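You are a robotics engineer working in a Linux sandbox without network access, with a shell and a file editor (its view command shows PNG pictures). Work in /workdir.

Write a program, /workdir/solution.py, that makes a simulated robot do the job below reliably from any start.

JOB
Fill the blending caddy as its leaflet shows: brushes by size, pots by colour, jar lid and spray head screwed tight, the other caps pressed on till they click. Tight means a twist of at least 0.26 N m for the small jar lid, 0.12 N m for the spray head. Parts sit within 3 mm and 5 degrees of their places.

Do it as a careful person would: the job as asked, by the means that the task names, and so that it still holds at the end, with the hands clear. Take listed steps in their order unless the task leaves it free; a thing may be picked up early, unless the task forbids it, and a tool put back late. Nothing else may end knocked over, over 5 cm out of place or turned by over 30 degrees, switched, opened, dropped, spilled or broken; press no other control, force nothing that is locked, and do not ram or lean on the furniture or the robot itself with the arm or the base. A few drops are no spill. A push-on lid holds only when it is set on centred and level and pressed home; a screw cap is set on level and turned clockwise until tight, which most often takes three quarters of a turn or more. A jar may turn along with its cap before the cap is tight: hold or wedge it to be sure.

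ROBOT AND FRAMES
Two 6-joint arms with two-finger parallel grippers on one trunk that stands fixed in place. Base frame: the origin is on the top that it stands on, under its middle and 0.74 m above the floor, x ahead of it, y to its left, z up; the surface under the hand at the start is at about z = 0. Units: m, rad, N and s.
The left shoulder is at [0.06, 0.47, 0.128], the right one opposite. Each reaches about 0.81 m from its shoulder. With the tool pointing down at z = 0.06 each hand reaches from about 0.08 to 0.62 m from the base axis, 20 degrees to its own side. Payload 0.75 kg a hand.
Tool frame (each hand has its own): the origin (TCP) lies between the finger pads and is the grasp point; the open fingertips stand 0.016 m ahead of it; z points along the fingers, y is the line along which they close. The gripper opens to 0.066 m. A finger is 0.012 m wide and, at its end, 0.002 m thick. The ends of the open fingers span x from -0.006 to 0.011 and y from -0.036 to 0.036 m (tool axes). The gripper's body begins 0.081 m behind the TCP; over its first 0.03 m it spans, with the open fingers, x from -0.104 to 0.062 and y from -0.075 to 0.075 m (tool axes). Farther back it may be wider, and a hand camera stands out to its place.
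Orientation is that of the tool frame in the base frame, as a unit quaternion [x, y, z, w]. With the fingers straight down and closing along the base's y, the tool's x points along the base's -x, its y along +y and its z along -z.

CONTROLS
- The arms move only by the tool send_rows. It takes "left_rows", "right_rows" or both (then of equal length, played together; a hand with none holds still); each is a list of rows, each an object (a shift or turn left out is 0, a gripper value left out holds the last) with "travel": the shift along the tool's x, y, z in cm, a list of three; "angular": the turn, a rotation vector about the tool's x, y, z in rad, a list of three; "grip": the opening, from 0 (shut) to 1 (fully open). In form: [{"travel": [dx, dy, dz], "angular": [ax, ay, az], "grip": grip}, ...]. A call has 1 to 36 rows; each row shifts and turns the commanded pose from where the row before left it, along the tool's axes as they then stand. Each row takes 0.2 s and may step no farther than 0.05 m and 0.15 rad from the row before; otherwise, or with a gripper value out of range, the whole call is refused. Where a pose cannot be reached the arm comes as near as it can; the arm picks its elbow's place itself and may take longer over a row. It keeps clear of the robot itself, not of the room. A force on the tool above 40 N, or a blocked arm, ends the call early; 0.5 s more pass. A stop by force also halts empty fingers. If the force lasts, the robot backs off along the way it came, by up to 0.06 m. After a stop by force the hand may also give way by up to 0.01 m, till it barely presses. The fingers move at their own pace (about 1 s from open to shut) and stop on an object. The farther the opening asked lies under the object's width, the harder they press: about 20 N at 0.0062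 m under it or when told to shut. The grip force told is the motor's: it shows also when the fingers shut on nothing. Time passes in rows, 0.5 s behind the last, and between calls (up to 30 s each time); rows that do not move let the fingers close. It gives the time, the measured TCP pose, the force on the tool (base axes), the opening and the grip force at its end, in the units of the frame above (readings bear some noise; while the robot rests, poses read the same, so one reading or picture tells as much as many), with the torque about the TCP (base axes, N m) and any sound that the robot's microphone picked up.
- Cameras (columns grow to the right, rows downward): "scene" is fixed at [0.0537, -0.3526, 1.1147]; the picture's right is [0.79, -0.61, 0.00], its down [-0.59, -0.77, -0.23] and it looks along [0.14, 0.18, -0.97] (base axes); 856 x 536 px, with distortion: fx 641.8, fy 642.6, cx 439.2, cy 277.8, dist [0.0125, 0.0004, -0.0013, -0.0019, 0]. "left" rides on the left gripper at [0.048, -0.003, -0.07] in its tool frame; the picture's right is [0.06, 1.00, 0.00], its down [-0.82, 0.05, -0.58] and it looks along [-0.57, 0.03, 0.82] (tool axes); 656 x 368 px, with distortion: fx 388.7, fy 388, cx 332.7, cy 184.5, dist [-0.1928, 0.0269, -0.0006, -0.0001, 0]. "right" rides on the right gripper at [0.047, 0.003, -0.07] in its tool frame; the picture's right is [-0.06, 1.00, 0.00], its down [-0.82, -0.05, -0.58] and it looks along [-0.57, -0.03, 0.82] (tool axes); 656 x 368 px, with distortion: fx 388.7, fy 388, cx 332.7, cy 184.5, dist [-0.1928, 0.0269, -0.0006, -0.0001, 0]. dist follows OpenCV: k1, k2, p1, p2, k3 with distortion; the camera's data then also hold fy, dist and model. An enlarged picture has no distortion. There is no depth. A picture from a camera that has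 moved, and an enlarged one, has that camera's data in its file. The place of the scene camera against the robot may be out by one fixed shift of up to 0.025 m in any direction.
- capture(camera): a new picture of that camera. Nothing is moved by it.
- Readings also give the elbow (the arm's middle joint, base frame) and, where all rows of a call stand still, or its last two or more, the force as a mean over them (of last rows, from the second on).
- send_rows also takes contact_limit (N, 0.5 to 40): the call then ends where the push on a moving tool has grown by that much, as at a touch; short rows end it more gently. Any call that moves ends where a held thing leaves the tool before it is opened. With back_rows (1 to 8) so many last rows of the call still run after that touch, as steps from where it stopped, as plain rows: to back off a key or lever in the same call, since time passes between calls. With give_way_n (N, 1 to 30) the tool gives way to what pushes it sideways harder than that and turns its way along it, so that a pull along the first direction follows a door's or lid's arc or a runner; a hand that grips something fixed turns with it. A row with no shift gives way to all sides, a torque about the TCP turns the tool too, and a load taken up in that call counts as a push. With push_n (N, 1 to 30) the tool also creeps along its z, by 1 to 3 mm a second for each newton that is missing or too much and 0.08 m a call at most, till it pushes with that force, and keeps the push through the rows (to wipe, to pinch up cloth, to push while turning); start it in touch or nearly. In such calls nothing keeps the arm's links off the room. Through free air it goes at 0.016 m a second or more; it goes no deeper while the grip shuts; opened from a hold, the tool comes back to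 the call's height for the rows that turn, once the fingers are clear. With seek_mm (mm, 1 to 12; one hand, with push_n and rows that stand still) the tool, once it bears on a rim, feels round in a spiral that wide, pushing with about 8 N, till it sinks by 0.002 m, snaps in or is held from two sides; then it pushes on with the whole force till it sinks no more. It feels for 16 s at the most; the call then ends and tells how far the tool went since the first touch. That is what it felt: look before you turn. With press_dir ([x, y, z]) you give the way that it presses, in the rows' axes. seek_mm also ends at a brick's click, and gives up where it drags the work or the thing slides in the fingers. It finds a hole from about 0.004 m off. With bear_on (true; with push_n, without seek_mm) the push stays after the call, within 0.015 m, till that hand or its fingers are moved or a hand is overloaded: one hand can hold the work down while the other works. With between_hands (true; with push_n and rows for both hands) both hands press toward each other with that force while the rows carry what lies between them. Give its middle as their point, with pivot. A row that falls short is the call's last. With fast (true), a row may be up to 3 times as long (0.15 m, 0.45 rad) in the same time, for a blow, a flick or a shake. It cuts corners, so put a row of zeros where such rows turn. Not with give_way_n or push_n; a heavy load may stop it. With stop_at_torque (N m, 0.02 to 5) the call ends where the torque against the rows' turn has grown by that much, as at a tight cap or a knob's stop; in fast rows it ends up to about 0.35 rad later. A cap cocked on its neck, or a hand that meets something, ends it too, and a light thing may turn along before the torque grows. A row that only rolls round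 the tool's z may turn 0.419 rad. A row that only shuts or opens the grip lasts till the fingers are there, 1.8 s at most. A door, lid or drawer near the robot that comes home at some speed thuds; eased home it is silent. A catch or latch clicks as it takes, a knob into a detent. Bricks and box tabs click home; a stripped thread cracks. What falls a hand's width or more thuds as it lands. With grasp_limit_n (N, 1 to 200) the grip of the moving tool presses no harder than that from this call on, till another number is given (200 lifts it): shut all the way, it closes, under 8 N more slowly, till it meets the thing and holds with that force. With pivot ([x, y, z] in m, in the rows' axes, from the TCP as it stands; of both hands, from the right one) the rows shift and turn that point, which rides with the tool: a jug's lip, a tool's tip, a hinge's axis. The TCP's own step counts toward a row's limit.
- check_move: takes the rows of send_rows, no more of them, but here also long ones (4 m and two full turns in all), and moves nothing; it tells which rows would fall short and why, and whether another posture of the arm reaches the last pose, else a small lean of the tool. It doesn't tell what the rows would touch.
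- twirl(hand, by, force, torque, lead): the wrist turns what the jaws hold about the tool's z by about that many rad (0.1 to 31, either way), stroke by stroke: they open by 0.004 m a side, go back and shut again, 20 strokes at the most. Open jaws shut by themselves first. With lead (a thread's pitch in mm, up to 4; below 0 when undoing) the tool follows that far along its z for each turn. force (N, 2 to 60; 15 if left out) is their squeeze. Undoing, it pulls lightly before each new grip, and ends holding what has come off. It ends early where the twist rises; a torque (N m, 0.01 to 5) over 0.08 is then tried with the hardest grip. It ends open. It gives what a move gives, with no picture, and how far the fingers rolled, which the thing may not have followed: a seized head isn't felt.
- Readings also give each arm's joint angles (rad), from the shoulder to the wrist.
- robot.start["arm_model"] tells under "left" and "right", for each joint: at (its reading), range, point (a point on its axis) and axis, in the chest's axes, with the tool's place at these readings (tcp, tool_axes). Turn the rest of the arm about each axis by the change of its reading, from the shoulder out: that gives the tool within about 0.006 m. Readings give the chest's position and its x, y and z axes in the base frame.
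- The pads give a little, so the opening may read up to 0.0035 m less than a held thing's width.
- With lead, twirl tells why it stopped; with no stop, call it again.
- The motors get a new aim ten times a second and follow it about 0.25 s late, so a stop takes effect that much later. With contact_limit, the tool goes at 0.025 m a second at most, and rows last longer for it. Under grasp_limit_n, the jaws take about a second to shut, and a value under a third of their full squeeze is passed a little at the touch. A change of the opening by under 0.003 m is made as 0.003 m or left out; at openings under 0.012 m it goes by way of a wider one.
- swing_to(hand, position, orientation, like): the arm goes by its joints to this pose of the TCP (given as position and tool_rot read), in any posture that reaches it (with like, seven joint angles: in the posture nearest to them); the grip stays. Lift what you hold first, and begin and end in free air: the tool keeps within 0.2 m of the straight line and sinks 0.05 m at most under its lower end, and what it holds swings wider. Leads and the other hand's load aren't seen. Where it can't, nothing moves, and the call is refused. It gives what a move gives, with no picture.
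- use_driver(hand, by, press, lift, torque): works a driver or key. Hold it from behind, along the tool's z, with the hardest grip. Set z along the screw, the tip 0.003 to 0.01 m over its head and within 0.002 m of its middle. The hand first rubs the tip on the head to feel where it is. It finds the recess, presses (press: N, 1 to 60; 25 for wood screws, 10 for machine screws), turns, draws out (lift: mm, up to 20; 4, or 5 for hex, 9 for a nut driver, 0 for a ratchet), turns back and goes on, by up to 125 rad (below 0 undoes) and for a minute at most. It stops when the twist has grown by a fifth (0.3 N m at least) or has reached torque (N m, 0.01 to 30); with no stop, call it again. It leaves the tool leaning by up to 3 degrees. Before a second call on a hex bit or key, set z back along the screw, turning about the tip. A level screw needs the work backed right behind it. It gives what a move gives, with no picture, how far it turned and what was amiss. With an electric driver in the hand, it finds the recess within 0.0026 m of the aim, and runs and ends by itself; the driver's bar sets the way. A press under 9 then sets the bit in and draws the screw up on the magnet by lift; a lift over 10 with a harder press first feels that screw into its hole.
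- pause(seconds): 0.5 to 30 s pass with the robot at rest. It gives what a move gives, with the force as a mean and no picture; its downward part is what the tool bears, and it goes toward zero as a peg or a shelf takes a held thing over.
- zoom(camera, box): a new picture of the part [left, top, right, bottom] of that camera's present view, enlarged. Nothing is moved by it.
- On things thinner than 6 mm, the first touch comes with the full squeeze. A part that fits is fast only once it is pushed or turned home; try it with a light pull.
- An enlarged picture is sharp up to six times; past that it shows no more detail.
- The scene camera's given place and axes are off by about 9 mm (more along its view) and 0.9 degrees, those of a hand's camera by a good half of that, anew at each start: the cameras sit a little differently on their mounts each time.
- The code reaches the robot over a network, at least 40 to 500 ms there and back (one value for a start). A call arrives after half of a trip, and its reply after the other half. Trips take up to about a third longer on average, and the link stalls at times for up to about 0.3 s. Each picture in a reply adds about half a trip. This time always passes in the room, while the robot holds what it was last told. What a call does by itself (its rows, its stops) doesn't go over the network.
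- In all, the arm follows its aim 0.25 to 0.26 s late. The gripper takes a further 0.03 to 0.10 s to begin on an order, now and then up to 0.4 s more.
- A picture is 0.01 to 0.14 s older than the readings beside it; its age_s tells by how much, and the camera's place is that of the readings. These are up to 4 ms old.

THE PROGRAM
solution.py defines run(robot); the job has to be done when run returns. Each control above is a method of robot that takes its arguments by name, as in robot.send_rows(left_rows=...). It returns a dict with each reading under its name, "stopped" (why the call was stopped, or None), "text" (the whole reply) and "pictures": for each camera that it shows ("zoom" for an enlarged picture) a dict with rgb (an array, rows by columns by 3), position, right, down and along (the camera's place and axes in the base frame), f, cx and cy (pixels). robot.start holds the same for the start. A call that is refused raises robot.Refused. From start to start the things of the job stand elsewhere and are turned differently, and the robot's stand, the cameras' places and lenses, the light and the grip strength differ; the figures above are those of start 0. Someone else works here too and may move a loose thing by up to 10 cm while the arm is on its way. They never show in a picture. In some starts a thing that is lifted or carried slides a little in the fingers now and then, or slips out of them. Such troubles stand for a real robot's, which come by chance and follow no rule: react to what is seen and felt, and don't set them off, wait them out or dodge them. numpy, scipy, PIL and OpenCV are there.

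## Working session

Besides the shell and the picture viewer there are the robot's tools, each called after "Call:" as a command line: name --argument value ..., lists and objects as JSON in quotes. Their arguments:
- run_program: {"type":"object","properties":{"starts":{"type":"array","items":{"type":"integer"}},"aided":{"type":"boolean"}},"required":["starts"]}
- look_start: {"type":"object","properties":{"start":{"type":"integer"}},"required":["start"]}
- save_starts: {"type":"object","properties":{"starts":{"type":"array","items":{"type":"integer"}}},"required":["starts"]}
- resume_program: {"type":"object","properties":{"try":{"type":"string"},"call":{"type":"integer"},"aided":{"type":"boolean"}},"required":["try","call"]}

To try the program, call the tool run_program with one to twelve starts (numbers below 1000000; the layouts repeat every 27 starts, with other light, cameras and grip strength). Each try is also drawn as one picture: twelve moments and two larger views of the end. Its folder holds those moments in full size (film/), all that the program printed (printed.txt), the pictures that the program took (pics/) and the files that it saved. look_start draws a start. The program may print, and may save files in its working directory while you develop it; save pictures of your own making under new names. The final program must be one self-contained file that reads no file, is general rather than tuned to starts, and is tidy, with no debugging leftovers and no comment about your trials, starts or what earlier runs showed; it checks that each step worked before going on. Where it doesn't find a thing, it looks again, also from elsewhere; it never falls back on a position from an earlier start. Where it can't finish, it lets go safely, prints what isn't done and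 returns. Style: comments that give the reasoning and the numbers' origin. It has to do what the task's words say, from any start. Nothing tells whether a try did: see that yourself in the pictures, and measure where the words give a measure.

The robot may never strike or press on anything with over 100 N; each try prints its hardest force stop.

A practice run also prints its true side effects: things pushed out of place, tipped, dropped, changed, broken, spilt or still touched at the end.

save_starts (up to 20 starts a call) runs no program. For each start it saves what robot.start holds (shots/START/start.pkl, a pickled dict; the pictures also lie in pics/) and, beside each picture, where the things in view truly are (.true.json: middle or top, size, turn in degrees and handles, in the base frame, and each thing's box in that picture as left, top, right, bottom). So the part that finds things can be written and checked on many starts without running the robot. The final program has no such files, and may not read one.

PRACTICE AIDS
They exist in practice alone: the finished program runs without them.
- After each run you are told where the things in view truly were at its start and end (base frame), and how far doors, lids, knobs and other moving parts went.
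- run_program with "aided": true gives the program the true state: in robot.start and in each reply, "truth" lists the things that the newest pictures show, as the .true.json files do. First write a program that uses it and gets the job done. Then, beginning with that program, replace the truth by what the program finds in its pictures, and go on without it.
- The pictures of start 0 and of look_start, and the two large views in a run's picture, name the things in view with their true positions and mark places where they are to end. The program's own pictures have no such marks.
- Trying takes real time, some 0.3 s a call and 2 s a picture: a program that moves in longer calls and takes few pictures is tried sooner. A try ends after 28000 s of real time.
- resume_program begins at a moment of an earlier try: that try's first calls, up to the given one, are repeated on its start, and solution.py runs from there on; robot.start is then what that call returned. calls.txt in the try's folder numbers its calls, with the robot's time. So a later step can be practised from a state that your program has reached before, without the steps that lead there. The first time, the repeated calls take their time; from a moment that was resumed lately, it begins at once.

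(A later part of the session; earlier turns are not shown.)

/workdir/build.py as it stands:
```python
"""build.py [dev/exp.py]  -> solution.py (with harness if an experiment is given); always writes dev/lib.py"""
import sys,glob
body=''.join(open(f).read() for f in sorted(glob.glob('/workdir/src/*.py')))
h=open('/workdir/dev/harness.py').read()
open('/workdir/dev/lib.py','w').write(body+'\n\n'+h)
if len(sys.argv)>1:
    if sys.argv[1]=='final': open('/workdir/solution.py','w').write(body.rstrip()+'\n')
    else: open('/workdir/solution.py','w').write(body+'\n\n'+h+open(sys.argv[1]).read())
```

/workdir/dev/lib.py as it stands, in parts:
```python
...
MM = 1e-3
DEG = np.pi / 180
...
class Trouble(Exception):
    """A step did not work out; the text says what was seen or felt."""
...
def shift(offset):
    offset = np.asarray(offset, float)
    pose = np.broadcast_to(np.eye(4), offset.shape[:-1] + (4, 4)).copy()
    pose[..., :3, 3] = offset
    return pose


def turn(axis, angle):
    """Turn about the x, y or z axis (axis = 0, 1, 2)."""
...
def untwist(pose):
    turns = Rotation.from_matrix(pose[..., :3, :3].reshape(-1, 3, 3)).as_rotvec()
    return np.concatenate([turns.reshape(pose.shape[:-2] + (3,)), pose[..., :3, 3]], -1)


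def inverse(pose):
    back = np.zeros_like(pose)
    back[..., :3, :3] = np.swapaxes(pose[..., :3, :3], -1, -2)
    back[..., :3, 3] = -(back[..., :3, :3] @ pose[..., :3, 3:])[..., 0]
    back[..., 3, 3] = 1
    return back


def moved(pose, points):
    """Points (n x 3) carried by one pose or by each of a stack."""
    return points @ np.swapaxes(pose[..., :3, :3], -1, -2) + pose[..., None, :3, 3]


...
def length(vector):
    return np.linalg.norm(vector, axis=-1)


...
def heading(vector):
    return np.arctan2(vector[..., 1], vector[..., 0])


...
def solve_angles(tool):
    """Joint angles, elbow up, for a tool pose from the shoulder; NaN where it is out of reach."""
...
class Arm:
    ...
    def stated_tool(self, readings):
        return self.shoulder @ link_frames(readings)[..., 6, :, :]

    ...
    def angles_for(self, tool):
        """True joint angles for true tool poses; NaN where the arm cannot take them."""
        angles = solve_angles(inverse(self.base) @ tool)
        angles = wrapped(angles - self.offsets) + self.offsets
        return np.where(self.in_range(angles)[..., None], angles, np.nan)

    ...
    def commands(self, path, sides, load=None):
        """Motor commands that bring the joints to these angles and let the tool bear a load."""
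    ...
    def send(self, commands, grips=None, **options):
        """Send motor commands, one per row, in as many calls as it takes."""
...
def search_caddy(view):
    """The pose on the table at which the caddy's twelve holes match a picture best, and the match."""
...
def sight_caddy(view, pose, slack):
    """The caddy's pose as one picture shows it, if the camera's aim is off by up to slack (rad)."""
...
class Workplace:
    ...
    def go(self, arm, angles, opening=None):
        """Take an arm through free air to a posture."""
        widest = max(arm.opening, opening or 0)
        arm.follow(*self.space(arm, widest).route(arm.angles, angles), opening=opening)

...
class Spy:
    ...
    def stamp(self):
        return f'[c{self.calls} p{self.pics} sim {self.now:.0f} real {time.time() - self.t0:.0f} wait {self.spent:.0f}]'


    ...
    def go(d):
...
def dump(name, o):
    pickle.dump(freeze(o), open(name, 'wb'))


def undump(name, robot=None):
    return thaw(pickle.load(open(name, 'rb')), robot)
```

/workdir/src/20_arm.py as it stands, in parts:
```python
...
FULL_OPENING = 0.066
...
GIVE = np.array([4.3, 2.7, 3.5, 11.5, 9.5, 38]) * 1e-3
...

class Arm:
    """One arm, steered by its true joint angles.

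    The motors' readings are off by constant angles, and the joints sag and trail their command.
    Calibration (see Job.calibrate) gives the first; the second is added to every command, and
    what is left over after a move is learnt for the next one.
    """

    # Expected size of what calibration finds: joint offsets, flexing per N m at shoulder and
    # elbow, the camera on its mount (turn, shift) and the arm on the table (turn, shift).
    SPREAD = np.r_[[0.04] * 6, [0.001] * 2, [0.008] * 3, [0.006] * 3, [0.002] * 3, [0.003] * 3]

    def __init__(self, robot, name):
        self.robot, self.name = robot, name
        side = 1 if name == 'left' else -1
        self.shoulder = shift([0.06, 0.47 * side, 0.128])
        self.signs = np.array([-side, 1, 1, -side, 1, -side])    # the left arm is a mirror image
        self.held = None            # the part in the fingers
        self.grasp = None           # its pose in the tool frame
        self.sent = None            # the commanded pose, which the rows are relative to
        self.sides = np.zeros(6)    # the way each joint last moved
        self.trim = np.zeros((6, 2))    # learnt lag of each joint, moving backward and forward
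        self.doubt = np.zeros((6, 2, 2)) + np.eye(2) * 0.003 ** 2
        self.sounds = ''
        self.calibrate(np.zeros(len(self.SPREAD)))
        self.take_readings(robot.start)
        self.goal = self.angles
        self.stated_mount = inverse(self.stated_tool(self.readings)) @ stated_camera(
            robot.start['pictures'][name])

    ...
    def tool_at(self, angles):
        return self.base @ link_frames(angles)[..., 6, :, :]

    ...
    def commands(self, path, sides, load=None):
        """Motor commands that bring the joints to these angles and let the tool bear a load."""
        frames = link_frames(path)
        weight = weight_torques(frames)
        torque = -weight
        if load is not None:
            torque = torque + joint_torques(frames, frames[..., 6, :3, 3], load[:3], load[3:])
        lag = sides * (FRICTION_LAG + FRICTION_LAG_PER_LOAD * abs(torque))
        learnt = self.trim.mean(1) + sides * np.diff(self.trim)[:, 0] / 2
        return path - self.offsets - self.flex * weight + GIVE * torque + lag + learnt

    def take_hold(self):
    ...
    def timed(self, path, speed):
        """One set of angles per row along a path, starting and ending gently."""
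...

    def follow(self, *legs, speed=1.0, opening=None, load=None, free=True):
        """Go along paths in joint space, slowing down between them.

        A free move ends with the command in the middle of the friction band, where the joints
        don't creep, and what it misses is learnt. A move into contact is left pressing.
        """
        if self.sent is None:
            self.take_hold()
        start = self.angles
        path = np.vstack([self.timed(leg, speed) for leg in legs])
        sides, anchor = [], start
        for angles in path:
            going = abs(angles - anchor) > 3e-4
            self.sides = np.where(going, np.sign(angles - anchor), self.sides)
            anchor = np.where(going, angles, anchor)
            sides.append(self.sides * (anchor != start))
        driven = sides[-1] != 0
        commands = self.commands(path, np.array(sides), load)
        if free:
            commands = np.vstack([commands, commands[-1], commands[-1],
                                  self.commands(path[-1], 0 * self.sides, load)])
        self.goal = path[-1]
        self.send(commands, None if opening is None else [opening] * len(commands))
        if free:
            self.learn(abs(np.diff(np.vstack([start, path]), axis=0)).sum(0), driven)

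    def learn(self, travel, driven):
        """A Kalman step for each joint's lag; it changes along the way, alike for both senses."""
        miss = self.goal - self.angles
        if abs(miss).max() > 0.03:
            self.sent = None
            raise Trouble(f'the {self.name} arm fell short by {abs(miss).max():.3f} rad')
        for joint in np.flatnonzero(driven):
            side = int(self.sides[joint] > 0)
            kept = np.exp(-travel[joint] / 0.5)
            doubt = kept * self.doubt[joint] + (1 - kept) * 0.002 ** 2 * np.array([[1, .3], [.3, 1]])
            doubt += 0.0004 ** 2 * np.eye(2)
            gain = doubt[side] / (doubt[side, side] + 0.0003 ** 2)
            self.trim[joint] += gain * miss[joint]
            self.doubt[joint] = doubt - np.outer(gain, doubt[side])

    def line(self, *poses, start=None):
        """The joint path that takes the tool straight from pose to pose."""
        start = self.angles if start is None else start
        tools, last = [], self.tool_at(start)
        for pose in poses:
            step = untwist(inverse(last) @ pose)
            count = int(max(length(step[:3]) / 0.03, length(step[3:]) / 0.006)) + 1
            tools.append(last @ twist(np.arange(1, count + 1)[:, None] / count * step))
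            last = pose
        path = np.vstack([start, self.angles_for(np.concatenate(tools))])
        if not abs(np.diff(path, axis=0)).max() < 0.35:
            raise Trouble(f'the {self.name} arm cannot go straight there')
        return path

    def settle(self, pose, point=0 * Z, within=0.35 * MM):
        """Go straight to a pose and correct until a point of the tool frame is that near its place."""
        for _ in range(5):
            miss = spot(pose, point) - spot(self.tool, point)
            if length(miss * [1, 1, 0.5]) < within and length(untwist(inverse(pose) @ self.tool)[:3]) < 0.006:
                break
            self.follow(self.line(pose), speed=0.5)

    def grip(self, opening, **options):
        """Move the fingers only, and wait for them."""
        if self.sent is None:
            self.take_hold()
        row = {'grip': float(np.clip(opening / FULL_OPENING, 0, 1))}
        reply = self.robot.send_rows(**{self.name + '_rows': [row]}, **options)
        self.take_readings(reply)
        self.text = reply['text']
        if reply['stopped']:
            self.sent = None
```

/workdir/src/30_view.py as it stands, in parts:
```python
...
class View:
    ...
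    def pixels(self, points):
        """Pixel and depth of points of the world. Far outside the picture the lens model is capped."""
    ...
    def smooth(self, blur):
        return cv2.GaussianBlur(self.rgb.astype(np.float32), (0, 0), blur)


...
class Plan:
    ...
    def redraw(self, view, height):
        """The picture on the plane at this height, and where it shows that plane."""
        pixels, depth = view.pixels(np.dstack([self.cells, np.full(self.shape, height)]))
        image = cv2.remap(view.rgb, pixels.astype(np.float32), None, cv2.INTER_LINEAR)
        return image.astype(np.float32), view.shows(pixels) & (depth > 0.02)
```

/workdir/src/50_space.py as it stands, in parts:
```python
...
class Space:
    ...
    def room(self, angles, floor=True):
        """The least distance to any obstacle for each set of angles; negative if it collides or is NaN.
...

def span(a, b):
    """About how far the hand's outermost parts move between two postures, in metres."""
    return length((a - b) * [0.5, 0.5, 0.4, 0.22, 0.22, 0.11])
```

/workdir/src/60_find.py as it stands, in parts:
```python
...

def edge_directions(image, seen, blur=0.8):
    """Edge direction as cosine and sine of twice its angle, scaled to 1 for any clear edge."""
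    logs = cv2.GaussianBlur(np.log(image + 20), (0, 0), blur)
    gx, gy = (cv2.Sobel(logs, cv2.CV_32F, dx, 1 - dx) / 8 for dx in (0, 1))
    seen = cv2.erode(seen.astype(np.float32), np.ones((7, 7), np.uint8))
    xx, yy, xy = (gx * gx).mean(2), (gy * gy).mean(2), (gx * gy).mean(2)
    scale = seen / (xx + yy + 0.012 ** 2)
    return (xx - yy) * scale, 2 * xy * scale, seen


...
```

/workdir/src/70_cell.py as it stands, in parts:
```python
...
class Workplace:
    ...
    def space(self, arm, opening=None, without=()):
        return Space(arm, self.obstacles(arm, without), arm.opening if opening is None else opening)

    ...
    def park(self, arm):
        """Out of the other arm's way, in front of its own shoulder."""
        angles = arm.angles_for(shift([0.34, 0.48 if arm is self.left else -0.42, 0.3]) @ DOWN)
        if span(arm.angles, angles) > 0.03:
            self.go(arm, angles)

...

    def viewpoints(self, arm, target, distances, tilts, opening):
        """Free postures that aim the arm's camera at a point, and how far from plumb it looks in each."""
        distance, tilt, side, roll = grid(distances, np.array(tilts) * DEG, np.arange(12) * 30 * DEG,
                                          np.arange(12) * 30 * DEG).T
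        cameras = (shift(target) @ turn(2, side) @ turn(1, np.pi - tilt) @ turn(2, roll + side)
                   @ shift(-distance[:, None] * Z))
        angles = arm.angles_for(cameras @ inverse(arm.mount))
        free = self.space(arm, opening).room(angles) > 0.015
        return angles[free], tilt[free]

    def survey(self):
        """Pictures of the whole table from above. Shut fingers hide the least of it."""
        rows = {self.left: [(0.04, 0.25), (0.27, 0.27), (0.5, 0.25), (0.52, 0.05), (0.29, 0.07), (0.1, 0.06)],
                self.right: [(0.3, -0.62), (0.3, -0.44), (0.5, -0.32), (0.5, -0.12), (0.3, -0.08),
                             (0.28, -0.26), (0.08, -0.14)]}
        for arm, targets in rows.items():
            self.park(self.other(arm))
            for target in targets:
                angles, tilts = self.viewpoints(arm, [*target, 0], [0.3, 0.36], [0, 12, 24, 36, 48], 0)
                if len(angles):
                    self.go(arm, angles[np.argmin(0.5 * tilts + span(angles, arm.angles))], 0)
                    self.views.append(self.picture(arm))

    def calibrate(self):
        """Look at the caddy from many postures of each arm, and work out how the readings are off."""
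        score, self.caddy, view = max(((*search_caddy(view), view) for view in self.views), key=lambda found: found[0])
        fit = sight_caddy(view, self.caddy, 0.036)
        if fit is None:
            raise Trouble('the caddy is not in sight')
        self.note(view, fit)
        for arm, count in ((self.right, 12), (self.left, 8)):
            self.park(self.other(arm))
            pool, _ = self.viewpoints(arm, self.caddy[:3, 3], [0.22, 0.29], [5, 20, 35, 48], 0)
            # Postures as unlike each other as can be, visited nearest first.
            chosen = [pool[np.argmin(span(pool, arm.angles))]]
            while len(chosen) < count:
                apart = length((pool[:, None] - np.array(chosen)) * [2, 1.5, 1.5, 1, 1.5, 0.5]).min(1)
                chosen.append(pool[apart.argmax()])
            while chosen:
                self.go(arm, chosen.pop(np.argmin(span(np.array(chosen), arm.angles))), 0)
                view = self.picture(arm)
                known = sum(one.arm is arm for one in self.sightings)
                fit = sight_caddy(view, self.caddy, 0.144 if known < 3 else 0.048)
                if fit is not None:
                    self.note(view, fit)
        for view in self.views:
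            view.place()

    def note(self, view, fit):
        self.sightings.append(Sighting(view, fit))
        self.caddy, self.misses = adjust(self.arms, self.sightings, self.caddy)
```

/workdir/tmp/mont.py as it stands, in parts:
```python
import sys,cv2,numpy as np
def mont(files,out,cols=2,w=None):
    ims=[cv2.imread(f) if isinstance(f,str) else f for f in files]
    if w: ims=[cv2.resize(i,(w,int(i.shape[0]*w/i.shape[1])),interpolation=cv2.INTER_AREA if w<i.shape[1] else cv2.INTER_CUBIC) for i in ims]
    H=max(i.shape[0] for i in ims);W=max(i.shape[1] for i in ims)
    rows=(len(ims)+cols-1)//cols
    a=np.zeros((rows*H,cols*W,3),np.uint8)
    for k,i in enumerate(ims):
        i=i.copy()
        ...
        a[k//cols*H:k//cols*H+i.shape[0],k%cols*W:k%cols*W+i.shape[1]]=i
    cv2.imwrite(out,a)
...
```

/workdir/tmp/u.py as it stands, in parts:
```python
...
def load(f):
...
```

```bash
cd /workdir; cat runs/015*/log.txt | tr -s ' '
```

```text
try0 [-2.2 -2.3 3.9 0.3 -5.3 0.1] [ 0.4 -0.6 -0.2] [ 3. -2. -2.]
try1 [-2.2 2.8 -4.9 0.4 6.8 -8.9] [ 0.6 -0.4 0.3] [-3. 4. 7.]
try2 [-0.3 3.8 -5.2 -1.7 5.1 5.1] [0.7 0.1 0. ] [-4. 2. -5.]
try3 [-0.3 -1.6 1.8 0.3 -1.8 0.1] [-0.1 -0.1 0.1] [ 1. -1. -0.]
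 down [ 0.1 1.2 0.6 0.5 -2.5 0. ] [ 0.1 0.3 -0.6] [ 1. -0. -0.]
 down [ 0.2 -0.4 1.7 0.6 -3.1 2. ] [-0.1 0.2 -0.3] [ 2. -1. -2.]
try0 [ 1.1 0.1 -0. -8.8 -1. 4.9] [ 0.7 -0.2 0.1] [-3. -6. -1.]
try1 [ 0.7 1.4 3.7 7.1 -1.7 -2.1] [-1.7 0.2 -2. ] [0. 7. 0.]
try2 [ 1.2 -0.9 -0.1 2.2 -1.1 -2.1] [-0.7 0.8 0.6] [ 2. -0. 3.]
try3 [ 0.9 -1.1 3.2 -1.9 -5.5 -2.1] [-0.1 0.3 -0.1] [ 1. -4. 4.]
 down [ 0.5 -1.3 2.2 -1.8 -3.5 -2.5] [0. 0.1 0.2] [ 1. -4. 4.]
 down [ 0.5 -1.1 1. -1.5 -3. -2.9] [0.2 0.3 0.5] [ 1. -4. 4.]
try0 [ 0.6 2. -2.9 -1.7 0.5 -0.3] [ 0.3 0.5 -0.2] [-1. -2. 1.]
try1 [ 0.9 -4.9 9.2 -1.6 -9.5 -0.3] [-0.2 -0.1 -0.2] [ 4. -4. 1.]
try2 [ 1. -0. 1. -1.6 -0.7 1.7] [-0.2 -0. -0.3] [-1. -1. -0.]
try3 [ 0.5 3. -4.3 0.2 4.5 -2.3] [-0.2 0.2 -0.3] [-3. 2. 3.]
 down [ 0.1 3. -6.3 0.1 6. -2.3] [0.1 0.3 0.3] [-2. 1. 2.]
 down [ 0.1 6.3 -10.4 0.1 8.2 -2.3] [ 0.3 0.7 -0.2] [-4. 2. 2.]
try0 [ 3.3 1.2 -0.8 -3.3 -2. 3.1] [ 0.2 0.8 -0.2] [-2. -3. 2.]
try1 [ 0.3 0.3 1.2 -0.8 -2.5 1.1] [ 0.1 0. -0.4] [-0. -1. -1.]
try2 [ 0.4 -0.9 3. 2.3 -0.1 -2.9] [-1.1 0. -0.5] [1. 2. 2.]
try3 [ 0.4 -0.8 -1.7 1.2 4.1 -3.9] [-0.4 0.2 0.7] [0. 2. 4.]
 down [ 0. 1.5 -3.6 1.7 5.3 -3.2] [-0.1 0.3 0.4] [-0. 3. 3.]
 down [ 0.1 3.2 -6.5 1.4 6.4 -2.6] [0.6 0.6 0.6] [-0. 3. 2.]
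try0 [-1.8 0.7 0.9 0.3 -3.4 -2.4] [ 0.8 -0.2 -0.5] [ 1. -1. 1.]
try1 [-1.5 0.4 -0.8 -0.7 2.3 -2.4] [ 0.5 -0.7 0. ] [-2. 1. 1.]
try2 [-0.2 -3.4 2.1 -2.9 -1.4 2.6] [ 0.3 -0.5 1. ] [ 1. -4. -2.]
try3 [ 2.2 1.4 -3.3 0.6 5.4 2.6] [-0.8 0.7 0.2] [-2. 3. -1.]
 down [ 2.1 2.6 -4.6 1.1 4. 3.6] [-0.4 1.1 0.1] [-0. 2. -2.]
 down [ 2.1 2.1 -3.6 1.7 4.2 2.5] [-0.7 1. -0. ] [-1. 3. -1.]
try0 [ 5.6 1.1 -3. 0.1 3.3 -2.5] [-1. 1.1 0.5] [-1. 0. 8.]
try1 [-0.6 -1.5 0.3 -4. 0.8 2.5] [ 0.4 -0.6 0.2] [-1. -2. -1.]
try2 [-0.9 3.7 -4.3 -0.1 4.5 -2.5] [0.4 0.2 0.2] [-4. 2. 2.]
try3 [-1.5 -5. 4.1 5. -4. -4.5] [-0.5 -0.2 0.2] [ 6. -1. 0.]
 down [-2.4 -3.7 4.6 4.2 -5.1 -3.9] [-0.2 -0.4 -0.2] [ 5. -1. -1.]
 down [-1.7 -5.1 4.4 4.1 -3.3 -3.3] [-0.5 -0.5 0.1] [ 5. -0. -1.]
rot 0 [-0.1 0.7 -0. 0.2 0. 0.1]
rot 0 [-1.1 0.9 -1.3 0.2 0.2 0.5]
rot 0 [ 3.9 3.1 -4.3 0.5 -0.9 0.9]
rot 0 [ 4.2 3.6 -5.4 0.6 -0.8 1. ]
rot 0 [ 4.3 3.6 -5.3 0.8 -0.9 1. ]
rot 0 [ 6.7 3. 2.4 0.6 -1.3 1.1]
rot 0 [ 7.2 2.4 6.4 0.7 -1.3 1.2]
rot 0 [14.7 5.6 5.2 1.2 -1.9 1.5]
rot 0 [15.1 6. 4.3 1.3 -1.9 1.5]
rot 0 [15. 5.9 4.2 1.4 -1.8 1.6]
rot 0 [14.5 7.3 5.8 1.8 -1.6 1.6]
rot 0 [14.5 7.6 5.8 1.9 -1.6 1.7]
rot 0 [14.5 7.6 5.8 1.9 -1.6 1.7]
rot 0 [21.8 1.7 4. 0.7 -2. 1.8]
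rot 0 [22. 2. 2.8 0.8 -1.9 1.8]
rot 0 [27.8 9.3 5.2 1.9 -1.4 2.2]
rot 0 [27.8 9.3 5.2 1.9 -1.4 2.2]
rot 0 [27.7 9.3 5. 2. -1.3 2.2]
rot 0 [27.7 9.6 5. 2. -1.3 2.3]
rot 0 [27.5 9.7 4.9 2. -1.3 2.3]
rot 0 [27.5 9.7 4.9 2. -1.3 2.3]
rot 0 [36. 8.4 3. 1.8 -1.8 2.3]
rot 2 [35.8 10.4 5.2 2.3 -1.6 2.3]
rot 2 [35.7 10.5 5.1 2.3 -1.6 2.3]
rot 2 [35.7 10.5 5.1 2.3 -1.6 2.3]
rot 2 [35.7 10.5 5.1 2.3 -1.6 2.3]
rot 2 [35.5 10.6 4.9 2.4 -1.5 2.3]
rot 2 [35.4 8.7 7.8 2.1 -1.4 2.3]
rot 2 [35.4 8.3 7.7 2.1 -1.4 2.4]
rot 2 [35.4 8.3 7.7 2.1 -1.4 2.4]
rot 2 [35.3 8.1 7.7 2.3 -1.4 2.4]
rot 2 [35.3 8.1 7.7 2.3 -1.4 2.4]
rot 2 [35.3 8.1 7.7 2.3 -1.4 2.4]
rot 2 [35.3 8.3 7.7 2.4 -1.3 2.3]
rot 2 [35.3 8.6 7.6 2.4 -1.3 2.4]
rot 2 [39. 8.8 23.9 2.6 -2. 2.5]
rot 2 [39. 9.9 23.8 2.6 -2. 2.5]
rot 2 [39.8 9.9 21.9 2.6 -2. 2.5]
rot 2 [37. 6.3 24.7 2.1 -1.4 2.3]
rot 2 [37. 6.5 24.7 2.1 -1.4 2.4]
rot 2 [36.8 6.6 24.6 2.2 -1.3 2.4]
rot 2 [41.1 8.3 36.2 2.6 -1.7 2.4]
rot 2 [41.4 8.4 34.8 2.6 -1.2 2.5]
rot 2 [41.2 8.4 34.6 2.5 -1. 2.5]
```

```bash
cd /workdir; ls runs/015*; head -c 1500 runs/015*/calls.txt
```

```text
calls.txt
film
film.png
log.txt
pics
printed.txt
solution.py
1 0.9 s swing_to
2 3.6 s send_rows
3 4.8 s swing_to
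4 8.4 s send_rows
5 10.3 s send_rows
6 12.2 s send_rows
7 14.1 s send_rows
8 15.9 s send_rows
9 17.0 s send_rows
10 18.0 s send_rows
11 21.3 s send_rows
12 23.2 s send_rows
13 25.1 s send_rows
14 27.0 s send_rows
15 28.9 s send_rows
16 29.9 s send_rows
17 31.1 s send_rows
18 33.8 s send_rows
19 35.7 s send_rows
20 37.6 s send_rows
21 39.4 s send_rows
22 41.4 s send_rows
23 42.4 s send_rows
24 43.6 s send_rows
25 47.2 s send_rows
26 49.1 s send_rows
27 51.0 s send_rows
28 53.0 s send_rows
29 54.8 s send_rows
30 55.9 s send_rows
31 57.0 s send_rows
32 60.4 s send_rows
33 62.3 s send_rows
34 64.2 s send_rows
35 66.0 s send_rows
36 67.9 s send_rows
37 69.0 s send_rows
38 70.0 s send_rows
39 78.9 s send_rows
40 82.8 s send_rows
41 84.7 s send_rows
42 86.6 s send_rows
43 88.4 s send_rows
44 90.4 s send_rows
45 91.5 s send_rows
46 92.5 s send_rows
47 93.6 s send_rows
48 94.7 s send_rows
49 95.7 s send_rows
50 96.8 s send_rows
51 97.9 s send_rows
52 99.0 s send_rows
53 100.1 s send_rows
54 101.2 s send_rows
55 102.3 s send_rows
56 103.3 s send_rows
57 104.4 s send_rows
58 105.4 s send_rows
59 106.5 s send_rows
60 107.5 s send_rows
61 108.6 s send_rows
62 109.7 s send_rows
63 110.8 s send_rows
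64 111.9 s send_rows
65 113.0 s send_rows
66 114.0 s send_rows
67 115.1 s send_rows
68 116.2 s send_rows
69 117.3 s send_rows
70 118.4 s send_rows
71 119.5 s send_rows
72 120.5 s send_rows
73 121.6 s send_rows
74 122.7 s send_rows
75 123.8 s se
```

```bash
cd /workdir
cat > dev/e2.py <<'E'
def run(robot):
    robot = Spy(robot); w = Workplace(robot); a = w.right; log = []
    rng = np.random.default_rng(0)
    T = shift([.33, -.3, .12]) @ turn(2, .9) @ turn(1, np.pi - .35)
    w.go(a, a.angles_for(T)); c0 = a.commands(a.goal, 0 * a.sides)
    for k in range(50):
        c = c0 + rng.uniform(-1, 1, 6) * .008 * (k >= 6)
        a.send(np.array([c0 - .035, c0 - .035, c - .01, c, c]))
        log.append((c, a.sent.copy(), a.readings, a.stated_tool(a.readings)))
    pickle.dump(log, open('log.pkl', 'wb')); print(robot.stamp())
E
python3 build.py dev/e2.py
```

```text
(no output)
```

Call:
run_program --starts '[12]'

```text
start 12: the program ran to its end; ended at 99 s after 52 calls; force stops 0; side effects: none; picture: runs/016_start12/film.png
truly, at the start (base frame, m): blending caddy middle [0.201, -0.116, 0.045], turned 92.0 degrees; white paint pot middle [0.217, 0.076, 0.022], turned -94.0 degrees; teal paint pot middle [-0.043, 0.077, 0.022], turned -7.0 degrees; blue paint pot middle [0.154, 0.121, 0.022], turned -113.0 degrees; purple paint pot middle [0.216, 0.145, 0.022], turned -90.0 degrees; small mist bottle middle [0.516, 0.181, 0.037], turned -59.0 degrees; small retarder jar middle [0.339, 0.25, 0.031], turned 164.0 degrees; rinse cup middle [0.445, 0.051, 0.033], turned 28.0 degrees; brush bridge middle [0.295, -0.305, 0.005], turned 0.0 degrees; white blending brush middle [0.295, -0.473, 0.018], turned 98.0 degrees; green blending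 brush middle [0.282, -0.371, 0.019], turned 98.0 degrees; blue blending brush middle [0.313, -0.579, 0.02], turned 98.0 degrees; red blending brush middle [0.294, -0.423, 0.021], turned 98.0 degrees; black blending brush middle [0.311, -0.526, 0.021], turned 98.0 degrees; white pot lid middle [0.247, 0.229, 0.006], turned -94.0 degrees; teal pot lid middle [0.288, 0.085, 0.006], turned -89.0 degrees
truly, at the end (base frame, m): blending caddy middle [0.201, -0.116, 0.045], turned 92.0 degrees; white paint pot middle [0.217, 0.076, 0.022], turned -94.0 degrees; teal paint pot middle [-0.043, 0.077, 0.022], turned -7.0 degrees; blue paint pot middle [0.154, 0.121, 0.022], turned -113.0 degrees; purple paint pot middle [0.216, 0.145, 0.022], turned -90.0 degrees; small mist bottle middle [0.516, 0.181, 0.037], turned -59.0 degrees; small retarder jar middle [0.339, 0.25, 0.031], turned 164.0 degrees; rinse cup middle [0.445, 0.051, 0.033], turned 28.0 degrees; brush bridge middle [0.295, -0.305, 0.005], turned 0.0 degrees; white blending brush middle [0.295, -0.473, 0.018], turned 98.0 degrees; green blending brush middle [0.282, -0.371, 0.019], turned 98.0 degrees; blue blending brush middle [0.313, -0.579, 0.02], turned 98.0 degrees; red blending brush middle [0.294, -0.423, 0.021], turned 98.0 degrees; black blending brush middle [0.311, -0.526, 0.021], turned 98.0 degrees; white pot lid middle [0.247, 0.229, 0.006], turned -94.0 degrees; teal pot lid middle [0.288, 0.085, 0.006], turned -89.0 degrees
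[c52 p0 sim 99 real 62 wait 62]
```

```bash
cd /workdir; cat > tmp/q.py <<'E'
import sys; sys.path.insert(0,'dev')
from lib import *
import glob
log=pickle.load(open(sorted(glob.glob('runs/*/log.pkl'))[-1],'rb'))
c,S,q,T=(np.array(x) for x in zip(*log)); sh=shift([.06,-.47,.128])
e=(q-c)*1e3; print(e[:6].round(1)); print('std',e[6:].std(0))
def dev(S2): return (solve_angles(inverse(sh)@S2)-c)*1e3
R=Rotation.from_matrix(S[:,:3,:3])
def mk(R2=None,p=None):
    S2=S.copy()
    if R2 is not None: S2[:,:3,:3]=R2.as_matrix()
    if p is not None: S2[:,:3,3]=p
    return S2
rd=lambda x,s: np.round(x/s)*s
H={}
for s in (.0005,.001,.002): H[f'pos{s}']=mk(p=rd(S[:,:3,3],s))
for s in (.001,.002,.005,.01): H[f'quat{s}']=mk(Rotation.from_quat(rd(R.as_quat(),s)))
for s in (.005,.01,.5*DEG,DEG):
    H[f'rv{s:.4f}']=mk(Rotation.from_rotvec(rd(R.as_rotvec(),s)))
    for o in ('xyz','zyx','ZYZ'): H[f'{o}{s:.4f}']=mk(Rotation.from_euler(o,rd(R.as_euler(o),s)))
E=e[6:]-e[6:].mean(0)
for k,S2 in H.items():
    d=dev(S2)[6:]; d-=d.mean(0); print(k,'gain %.2f'%((d*E).sum()/(d*d).sum()),'corr %.2f'%((d*E).sum()/np.sqrt((d*d).sum()*(E*E).sum())))
D=untwist(inverse(S)@T)[6:]; print('cart std',(D.std(0)*1e3).round(2))
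E
python3 tmp/q.py
```

```text
[[ -3.2   5.5   0.3  -9.1   1.9  -2.5]
 [ -8.6  -1.9   5.6  -2.2  -1.5 -12.5]
 [ -4.4   2.6   0.6  -7.7   0.5  -5.5]
 [ -7.    2.6   2.5  -2.   -1.6  -9.5]
 [ -5.3   5.4  -4.6  -4.1   5.9  -9.5]
 [ -6.8   0.3   3.8  -1.8  -4.4  -7.5]]
std [2.0136 2.2345 2.6403 3.0527 2.9349 4.3712]
pos0.0005 gain -0.26 corr -0.05
pos0.001 gain 0.00 corr 0.00
pos0.002 gain -0.03 corr -0.02
quat0.001 gain 0.12 corr 0.03
quat0.002 gain 0.07 corr 0.03
quat0.005 gain -0.00 corr -0.00
quat0.01 gain -0.00 corr -0.01
rv0.0050 gain 0.28 corr 0.13
xyz0.0050 gain -0.18 corr -0.13
zyx0.0050 gain -0.22 corr -0.13
ZYZ0.0050 gain -0.32 corr -0.15
rv0.0100 gain -0.16 corr -0.17
xyz0.0100 gain 0.05 corr 0.07
zyx0.0100 gain -0.03 corr -0.03
ZYZ0.0100 gain 0.20 corr 0.20
rv0.0087 gain -0.06 corr -0.05
xyz0.0087 gain -0.12 corr -0.14
zyx0.0087 gain -0.11 corr -0.11
ZYZ0.0087 gain -0.13 corr -0.09
rv0.0175 gain 0.04 corr 0.08
xyz0.0175 gain -0.00 corr -0.00
zyx0.0175 gain 0.12 corr 0.24
ZYZ0.0175 gain 0.04 corr 0.07
cart std [2.03 2.16 3.02 0.53 0.52 0.54]
```

```bash
cd /workdir
grep -v miss runs/011_start12/printed.txt | head; cat > tmp/q.py <<'E'
import sys; sys.path.insert(0,'dev')
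from lib import *
d=undump('runs/011_start0/w.pkl'); w=d['w']; fs=[]
for i,v in enumerate(w.views):
    sc,p=search_caddy(v); f=sight_caddy(v,p,.036); print(i,sc.__round__(2),p[:2,3],round(heading(p[:3,0])/DEG),f and (f.count,f.share))
    im=v.rgb.copy(); cs,_=cv2.findContours(v.fingers,cv2.RETR_LIST,cv2.CHAIN_APPROX_NONE); cv2.drawContours(im,cs,-1,(255,0,0),1); cv2.imwrite(f'tmp/v{i:02d}.png',im[:,:,::-1])
E
rm -f tmp/v*.png; python3 tmp/q.py; python3 tmp/mont.py tmp/a.png 4 490 tmp/v*.png
```

```text
/workdir/runs/011_start12 True
survey [c30 p13 sim 62 real 34 wait 33]
cal [c73 p33 sim 189 real 106 wait 95] 13 0.4301968540417801 [ 0.      0.      1.6121  0.2006 -0.1149  0.    ]
left [ 0.88  0.22  0.23 -0.95  1.94 -2.66  0.03  0.01] [ 2.  -0.7 -2.8  4.7 -0.6 -2.  -0.3  0.1  0.   0.1  1.5  1.7]
right [ 0.    0.08 -0.11  1.4  -0.47  0.78 -0.04 -0.01] [ -4.   -5.4  -3.3   3.8  -1.1 -11.2   2.3   4.3  -0.   -0.1  -1.5  -1.6]
settle
down
side
settle
down
0 0.78 [-0.016  0.27 ] -50 None
1 1.45 [0.274 0.416] 176 None
2 0.64 [0.478 0.324] -94 None
3 1.15 [ 0.67  -0.178] 66 None
4 2.77 [ 0.43  -0.134] 88 None
5 2.21 [0.256 0.224] 72 None
6 1.01 [ 0.    -0.522] 8 None
7 1.59 [ 0.322 -0.646] -30 None
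8 1.64 [ 0.59  -0.216] -130 None
9 1.21 [0.538 0.15 ] -144 None
10 1.92 [0.268 0.212] 66 None
11 1.72 [ 0.462 -0.354] 80 None
12 0.88 [ 0.136 -0.314] 108 None
```

View /workdir/tmp/a.png

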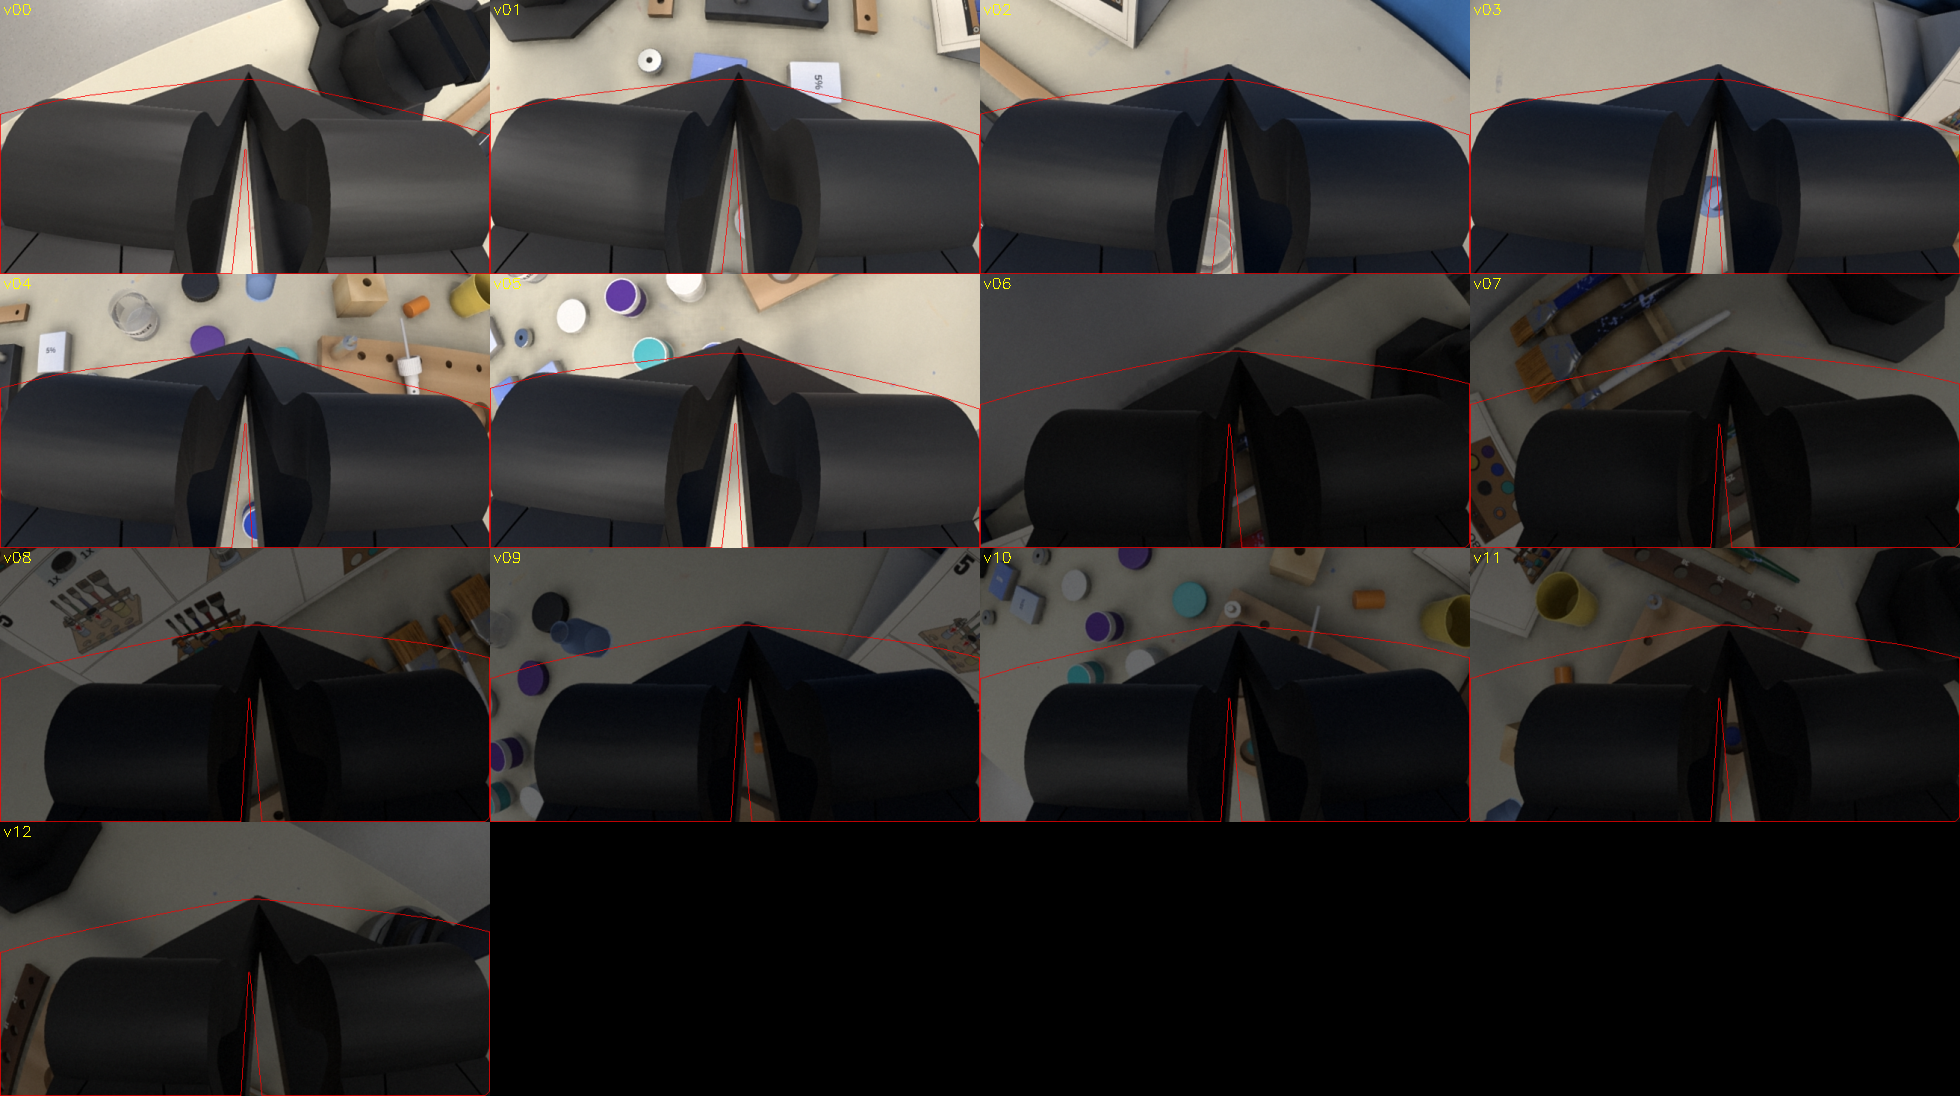

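```bash
cd /workdir
python3 - <<'E'
s=open('src/20_arm.py').read()
s=s.replace("""        self.trim = np.zeros((6, 2))    # learnt lag of each joint, moving backward and forward
        self.doubt = np.zeros((6, 2, 2)) + np.eye(2) * 0.003 ** 2
        self.sounds = ''
""","""        self.trim = np.zeros(6)     # what the command lacked at the last fine move
        self.white = None           # the colour of the bare table in this arm's camera
        self.text = ''
""")
s=s.replace("""    Calibration (see Job.calibrate) gives the first; the second is added to every command, and
    what is left over after a move is learnt for the next one.
""","""    Calibration gives the first, and the second is added to every command. What is left is a
    scatter of about 0.5 mm at the end of each move, which only short, guided steps get below.
""")
s=s.replace("""        learnt = self.trim.mean(1) + sides * np.diff(self.trim)[:, 0] / 2
        return path - self.offsets - self.flex * weight + GIVE * torque + lag + learnt
""","""        return path - self.offsets - self.flex * weight + GIVE * torque + lag + self.trim
""")
a=s.index("    def follow(self"); b=s.index("    def line(self")
s=s[:a]+'''    def follow(self, *legs, speed=1.0, opening=None, load=None, free=True):
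        """Go along paths in joint space, slowing down between them. A free move has to arrive."""
        anchor = self.angles
        path = np.vstack([self.timed(leg, speed) for leg in legs])
        self.trim = self.trim * np.exp(-span(anchor, path[-1]) / 0.1)
        sides = []
        for angles in path:
            going = abs(angles - anchor) > 0.003    # less than that is within the scatter
            self.sides = np.where(going, np.sign(angles - anchor), self.sides)
            anchor = np.where(going, angles, anchor)
            sides.append(self.sides)
        self.goal = path[-1]
        self.send(self.commands(path, np.array(sides), load), None if opening is None else [opening] * len(path))
        if free and span(self.angles, self.goal) > 0.015:
            self.sent = None
            raise Trouble(f'the {self.name} arm fell short by {span(self.angles, self.goal):.3f} m')

    def step(self, angles, load=None):
        """One short row, with every joint driven the way it last went."""
        self.goal = angles
        self.send(self.commands(angles[None], self.sides, load))

    def creep(self, pose, points=np.zeros((1, 3)), within=0.45 * MM):
        """Come down onto a pose in short steps, until points of the tool frame are that well over
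        their places. All joints come from one side, so that friction acts alike at each step."""
        goal = self.angles_for(pose)
        down = goal - self.angles_for(shift(1.8 * MM * Z) @ pose)
        if np.isnan(down).any():
            raise Trouble(f'the {self.name} arm cannot reach the place')
        sides = np.where(down < 0, -1, 1)
        down = sides * np.maximum(abs(down), [0.002, 0, 0, 0.002, 0.002, 0.002])
        for lead in (3, 2, 2, 2, 2, 2):
            self.follow(np.array([self.angles, goal - (lead + 1) * down]), np.array([goal - (lead + 1) * down, goal - lead * down]))
            self.sides = sides
            for left in range(lead - 1, -1, -1):
                self.trim = self.trim + 0.8 * (self.goal - self.angles)
                self.step(goal - left * down)
            if length((moved(pose, points) - moved(self.tool, points))[:, :2]).max() < within:
                break
        self.trim = self.trim + 0.8 * (self.goal - self.angles)

'''+s[b:]
a=s.index("    def settle(self"); b=s.index("    def grip(self")
s=s[:a]+s[b:]
open('src/20_arm.py','w').write(s)

s=open('src/50_space.py').read()
a=s.index("def span(a, b)"); sp=s[a:]; open('src/50_space.py','w').write(s[:a])
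s=open('src/20_arm.py').read(); s=s.replace("class Arm:",sp+"class Arm:"); open('src/20_arm.py','w').write(s)

s=open('src/30_view.py').read()
s=s.replace("""        return cv2.GaussianBlur(self.rgb.astype(np.float32), (0, 0), blur)""","""        \"\"\"The picture with the bare table as a grey of 170, whatever the camera's gain and cast.\"\"\"
        return cv2.GaussianBlur(self.rgb * (170 / self.arm.white).astype(np.float32), (0, 0), blur)""")
s=s.replace("""        image = cv2.remap(view.rgb, pixels.astype(np.float32), None, cv2.INTER_LINEAR)
        return image.astype(np.float32), view""","""        image = cv2.remap(view.smooth(0.5), pixels.astype(np.float32), None, cv2.INTER_LINEAR)
        return image, view""")
open('src/30_view.py','w').write(s)

s=open('src/60_find.py').read()
s=s.replace("def edge_directions",'''def table_colour(views):
    """The commonest of the brighter colours in some pictures: that of the bare table."""
    colours = np.vstack([view.rgb[::4, ::4][view.fingers[::4, ::4] == 0] for view in views]) + 1.0
    colours = colours[colours.sum(1) > np.median(colours.sum(1))]
    logs = np.log(colours)
    centre = np.median(logs, 0)
    for _ in range(6):
        off = logs - centre
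        centre = logs[(abs(off.mean(1)) < 0.25) & (off.std(1) < 0.04)].mean(0)
    return np.exp(centre)


def edge_directions''')
open('src/60_find.py','w').write(s)

s=open('src/70_cell.py').read()
s=s.replace("Shut fingers hide the least of it.","Open fingers hide the least of it.")
s=s.replace("[0, 12, 24, 36, 48], 0)","[0, 12, 24, 36, 48])").replace("[5, 20, 35, 48], 0)","[5, 20, 35, 48])")
s=s.replace("def viewpoints(self, arm, target, distances, tilts, opening):","def viewpoints(self, arm, target, distances, tilts):").replace("self.space(arm, opening).room(angles) > 0.015","self.space(arm, FULL_OPENING).room(angles) > 0.015")
s=s.replace("arm.angles))], 0)\n                    self.views.append(self.picture(arm))","arm.angles))], FULL_OPENING)\n                    self.views.append(self.picture(arm))\n            arm.white = table_colour([view for view in self.views if view.arm is arm])")
s=s.replace("arm.angles))), 0)","arm.angles))))")
s=s.replace("""        score, self.caddy, view = max(((*search_caddy(view), view) for view in self.views), key=lambda found: found[0])
        fit = sight_caddy(view, self.caddy, 0.036)
        if fit is None:
            raise Trouble('the caddy is not in sight')
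        self.note(view, fit)
""","""        guesses = sorted(((*search_caddy(view), view) for view in self.views), key=lambda guess: -guess[0])
        for _, self.caddy, view in guesses:
            fit = sight_caddy(view, self.caddy, 0.036)
            if fit is not None:
                self.note(view, fit)
                break
        else:
            raise Trouble('the caddy is not in sight')
""")
open('src/70_cell.py','w').write(s)
E
cat > dev/e1.py <<'E'
def run(robot):
    robot = Spy(robot); w = Workplace(robot)
    truth = robot.start.get('truth')
    extra = []; cal = []; fing = []
    old = w.picture
    def picture(arm):
        v = old(arm); cal.append(v); return v
    w.picture = picture
    try:
        w.survey(); print('survey', robot.stamp(), w.left.white, w.right.white)
        w.calibrate(); print('cal', robot.stamp(), len(w.sightings), np.median(abs(w.misses)), untwist(w.caddy))
        del w.picture
        for a in w.arms: print(a.name, (a.errors[:8] / DEG).round(2), (a.errors[8:] * 1e3).round(1))
        w.park(w.left); a = w.right
        rng = np.random.default_rng(0)
        for k in range(4):
            T = shift([rng.uniform(.3, .4), rng.uniform(-.15, 0.05), .16]) @ turn(2, rng.uniform(0, 1)) @ turn(1, np.pi - rng.uniform(0, .5))
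            w.go(a, a.angles_for(shift(.02 * Z) @ T)); c = robot.calls; a.creep(T); print('creep', robot.calls - c, (a.tool - T)[:3, 3] * 1e3)
            T = shift(-.003 * Z) @ T; a.step(a.angles_for(T)); print('   down', (a.tool - T)[:3, 3] * 1e3)
        for o in (.066, .045, .03, .015, .008):
            a.grip(o); fing.append(w.picture(a))
        a.grip(.066)
        for tgt in ([0, -.6, .36], [0, -.6, .36], [0.05, -.47, .1], [0, 0, .2], [0, 0, .3], [.3, -.7, .1]):
            an, ti = w.viewpoints(a, tgt, [.3, .36, .42], [60, 75, 90, 105])
            if len(an):
                prev = [v.eye for v in extra] or [Z]
                far = length((a.tool_at(an) @ a.mount)[:, None, :3, 3] - np.array(prev)).min(1)
                w.go(a, an[np.argmax(far - .15 * span(an, a.angles))]); extra.append(w.picture(a))
    except Exception: traceback.print_exc()
    print(robot.stamp()); w.__dict__.pop('picture', 0)
    dump('w.pkl', dict(w=w, extra=extra, truth=truth, cal=cal, fing=fing))
E
python3 build.py dev/e1.py
```

```text
(no output)
```

Call:
run_program --starts '[0]' --aided true

```text
start 0: the program ran to its end; ended at 3 s after 2 calls; force stops 0; side effects: none; picture: runs/017_start0/film.png
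truly, at the start (base frame, m): blending caddy middle [0.295, -0.17, 0.045], turned -90.0 degrees; white paint pot middle [0.265, 0.032, 0.022], turned -83.0 degrees; teal paint pot middle [0.208, 0.104, 0.022], turned -146.0 degrees; blue paint pot middle [0.17, 0.043, 0.022], turned -89.0 degrees; purple paint pot middle [0.282, 0.102, 0.022], turned -91.0 degrees; small mist bottle middle [0.459, 0.052, 0.037], turned -173.0 degrees; small retarder jar middle [0.407, 0.203, 0.031], turned -96.0 degrees; rinse cup middle [0.477, -0.259, 0.033], turned -83.0 degrees; brush bridge middle [0.345, -0.355, 0.005], turned 0.0 degrees; white blending brush middle [0.343, -0.514, 0.018], turned 88.0 degrees; green blending brush middle [0.348, -0.411, 0.019], turned 88.0 degrees; blue blending brush middle [0.341, -0.621, 0.02], turned 88.0 degrees; red blending brush middle [0.351, -0.465, 0.021], turned 88.0 degrees; black blending brush middle [0.349, -0.569, 0.021], turned 88.0 degrees; white pot lid middle [0.309, 0.18, 0.006], turned -82.0 degrees; teal pot lid middle [0.357, 0.02, 0.006], turned -90.0 degrees
truly, at the end (base frame, m): blending caddy middle [0.295, -0.17, 0.045], turned -90.0 degrees; white paint pot middle [0.265, 0.032, 0.022], turned -83.0 degrees; teal paint pot middle [0.208, 0.104, 0.022], turned -146.0 degrees; blue paint pot middle [0.17, 0.043, 0.022], turned -89.0 degrees; purple paint pot middle [0.282, 0.102, 0.022], turned -91.0 degrees; small mist bottle middle [0.459, 0.052, 0.037], turned -173.0 degrees; small retarder jar middle [0.407, 0.203, 0.031], turned -96.0 degrees; rinse cup middle [0.477, -0.259, 0.033], turned -83.0 degrees; brush bridge middle [0.345, -0.355, 0.005], turned 0.0 degrees; white blending brush middle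 [0.343, -0.514, 0.018], turned 88.0 degrees; green blending brush middle [0.348, -0.411, 0.019], turned 88.0 degrees; blue blending brush middle [0.341, -0.621, 0.02], turned 88.0 degrees; red blending brush middle [0.351, -0.465, 0.021], turned 88.0 degrees; black blending brush middle [0.349, -0.569, 0.021], turned 88.0 degrees; white pot lid middle [0.309, 0.18, 0.006], turned -82.0 degrees; teal pot lid middle [0.357, 0.02, 0.006], turned -90.0 degrees
Traceback (most recent call last):
  File "solution.py", line 1144, in run
    w.survey(); print('survey', robot.stamp(), w.left.white, w.right.white)
    ~~~~~~~~^^
  File "solution.py", line 1017, in survey
    self.park(self.other(arm))
    ~~~~~~~~~^^^^^^^^^^^^^^^^^
  File "solution.py", line 996, in park
    self.go(arm, angles)
    ~~~~~~~^^^^^^^^^^^^^
  File "solution.py", line 990, in go
    arm.follow(*self.space(arm, widest).route(arm.angles, angles), opening=opening)
    ~~~~~~~~~~^^^^^^^^^^^^^^^^^^^^^^^^^^^^^^^^^^^^^^^^^^^^^^^^^^^^^^^^^^^^^^^^^^^^^
  File "solution.py", line 348, in follow
    raise Trouble(f'the {self.name} arm fell short by {span(self.angles, self.goal):.3f} m')
<run_path>.Trouble: the right arm fell short by 0.231 m
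[c2 p0 sim 3 real 1 wait 1]
```

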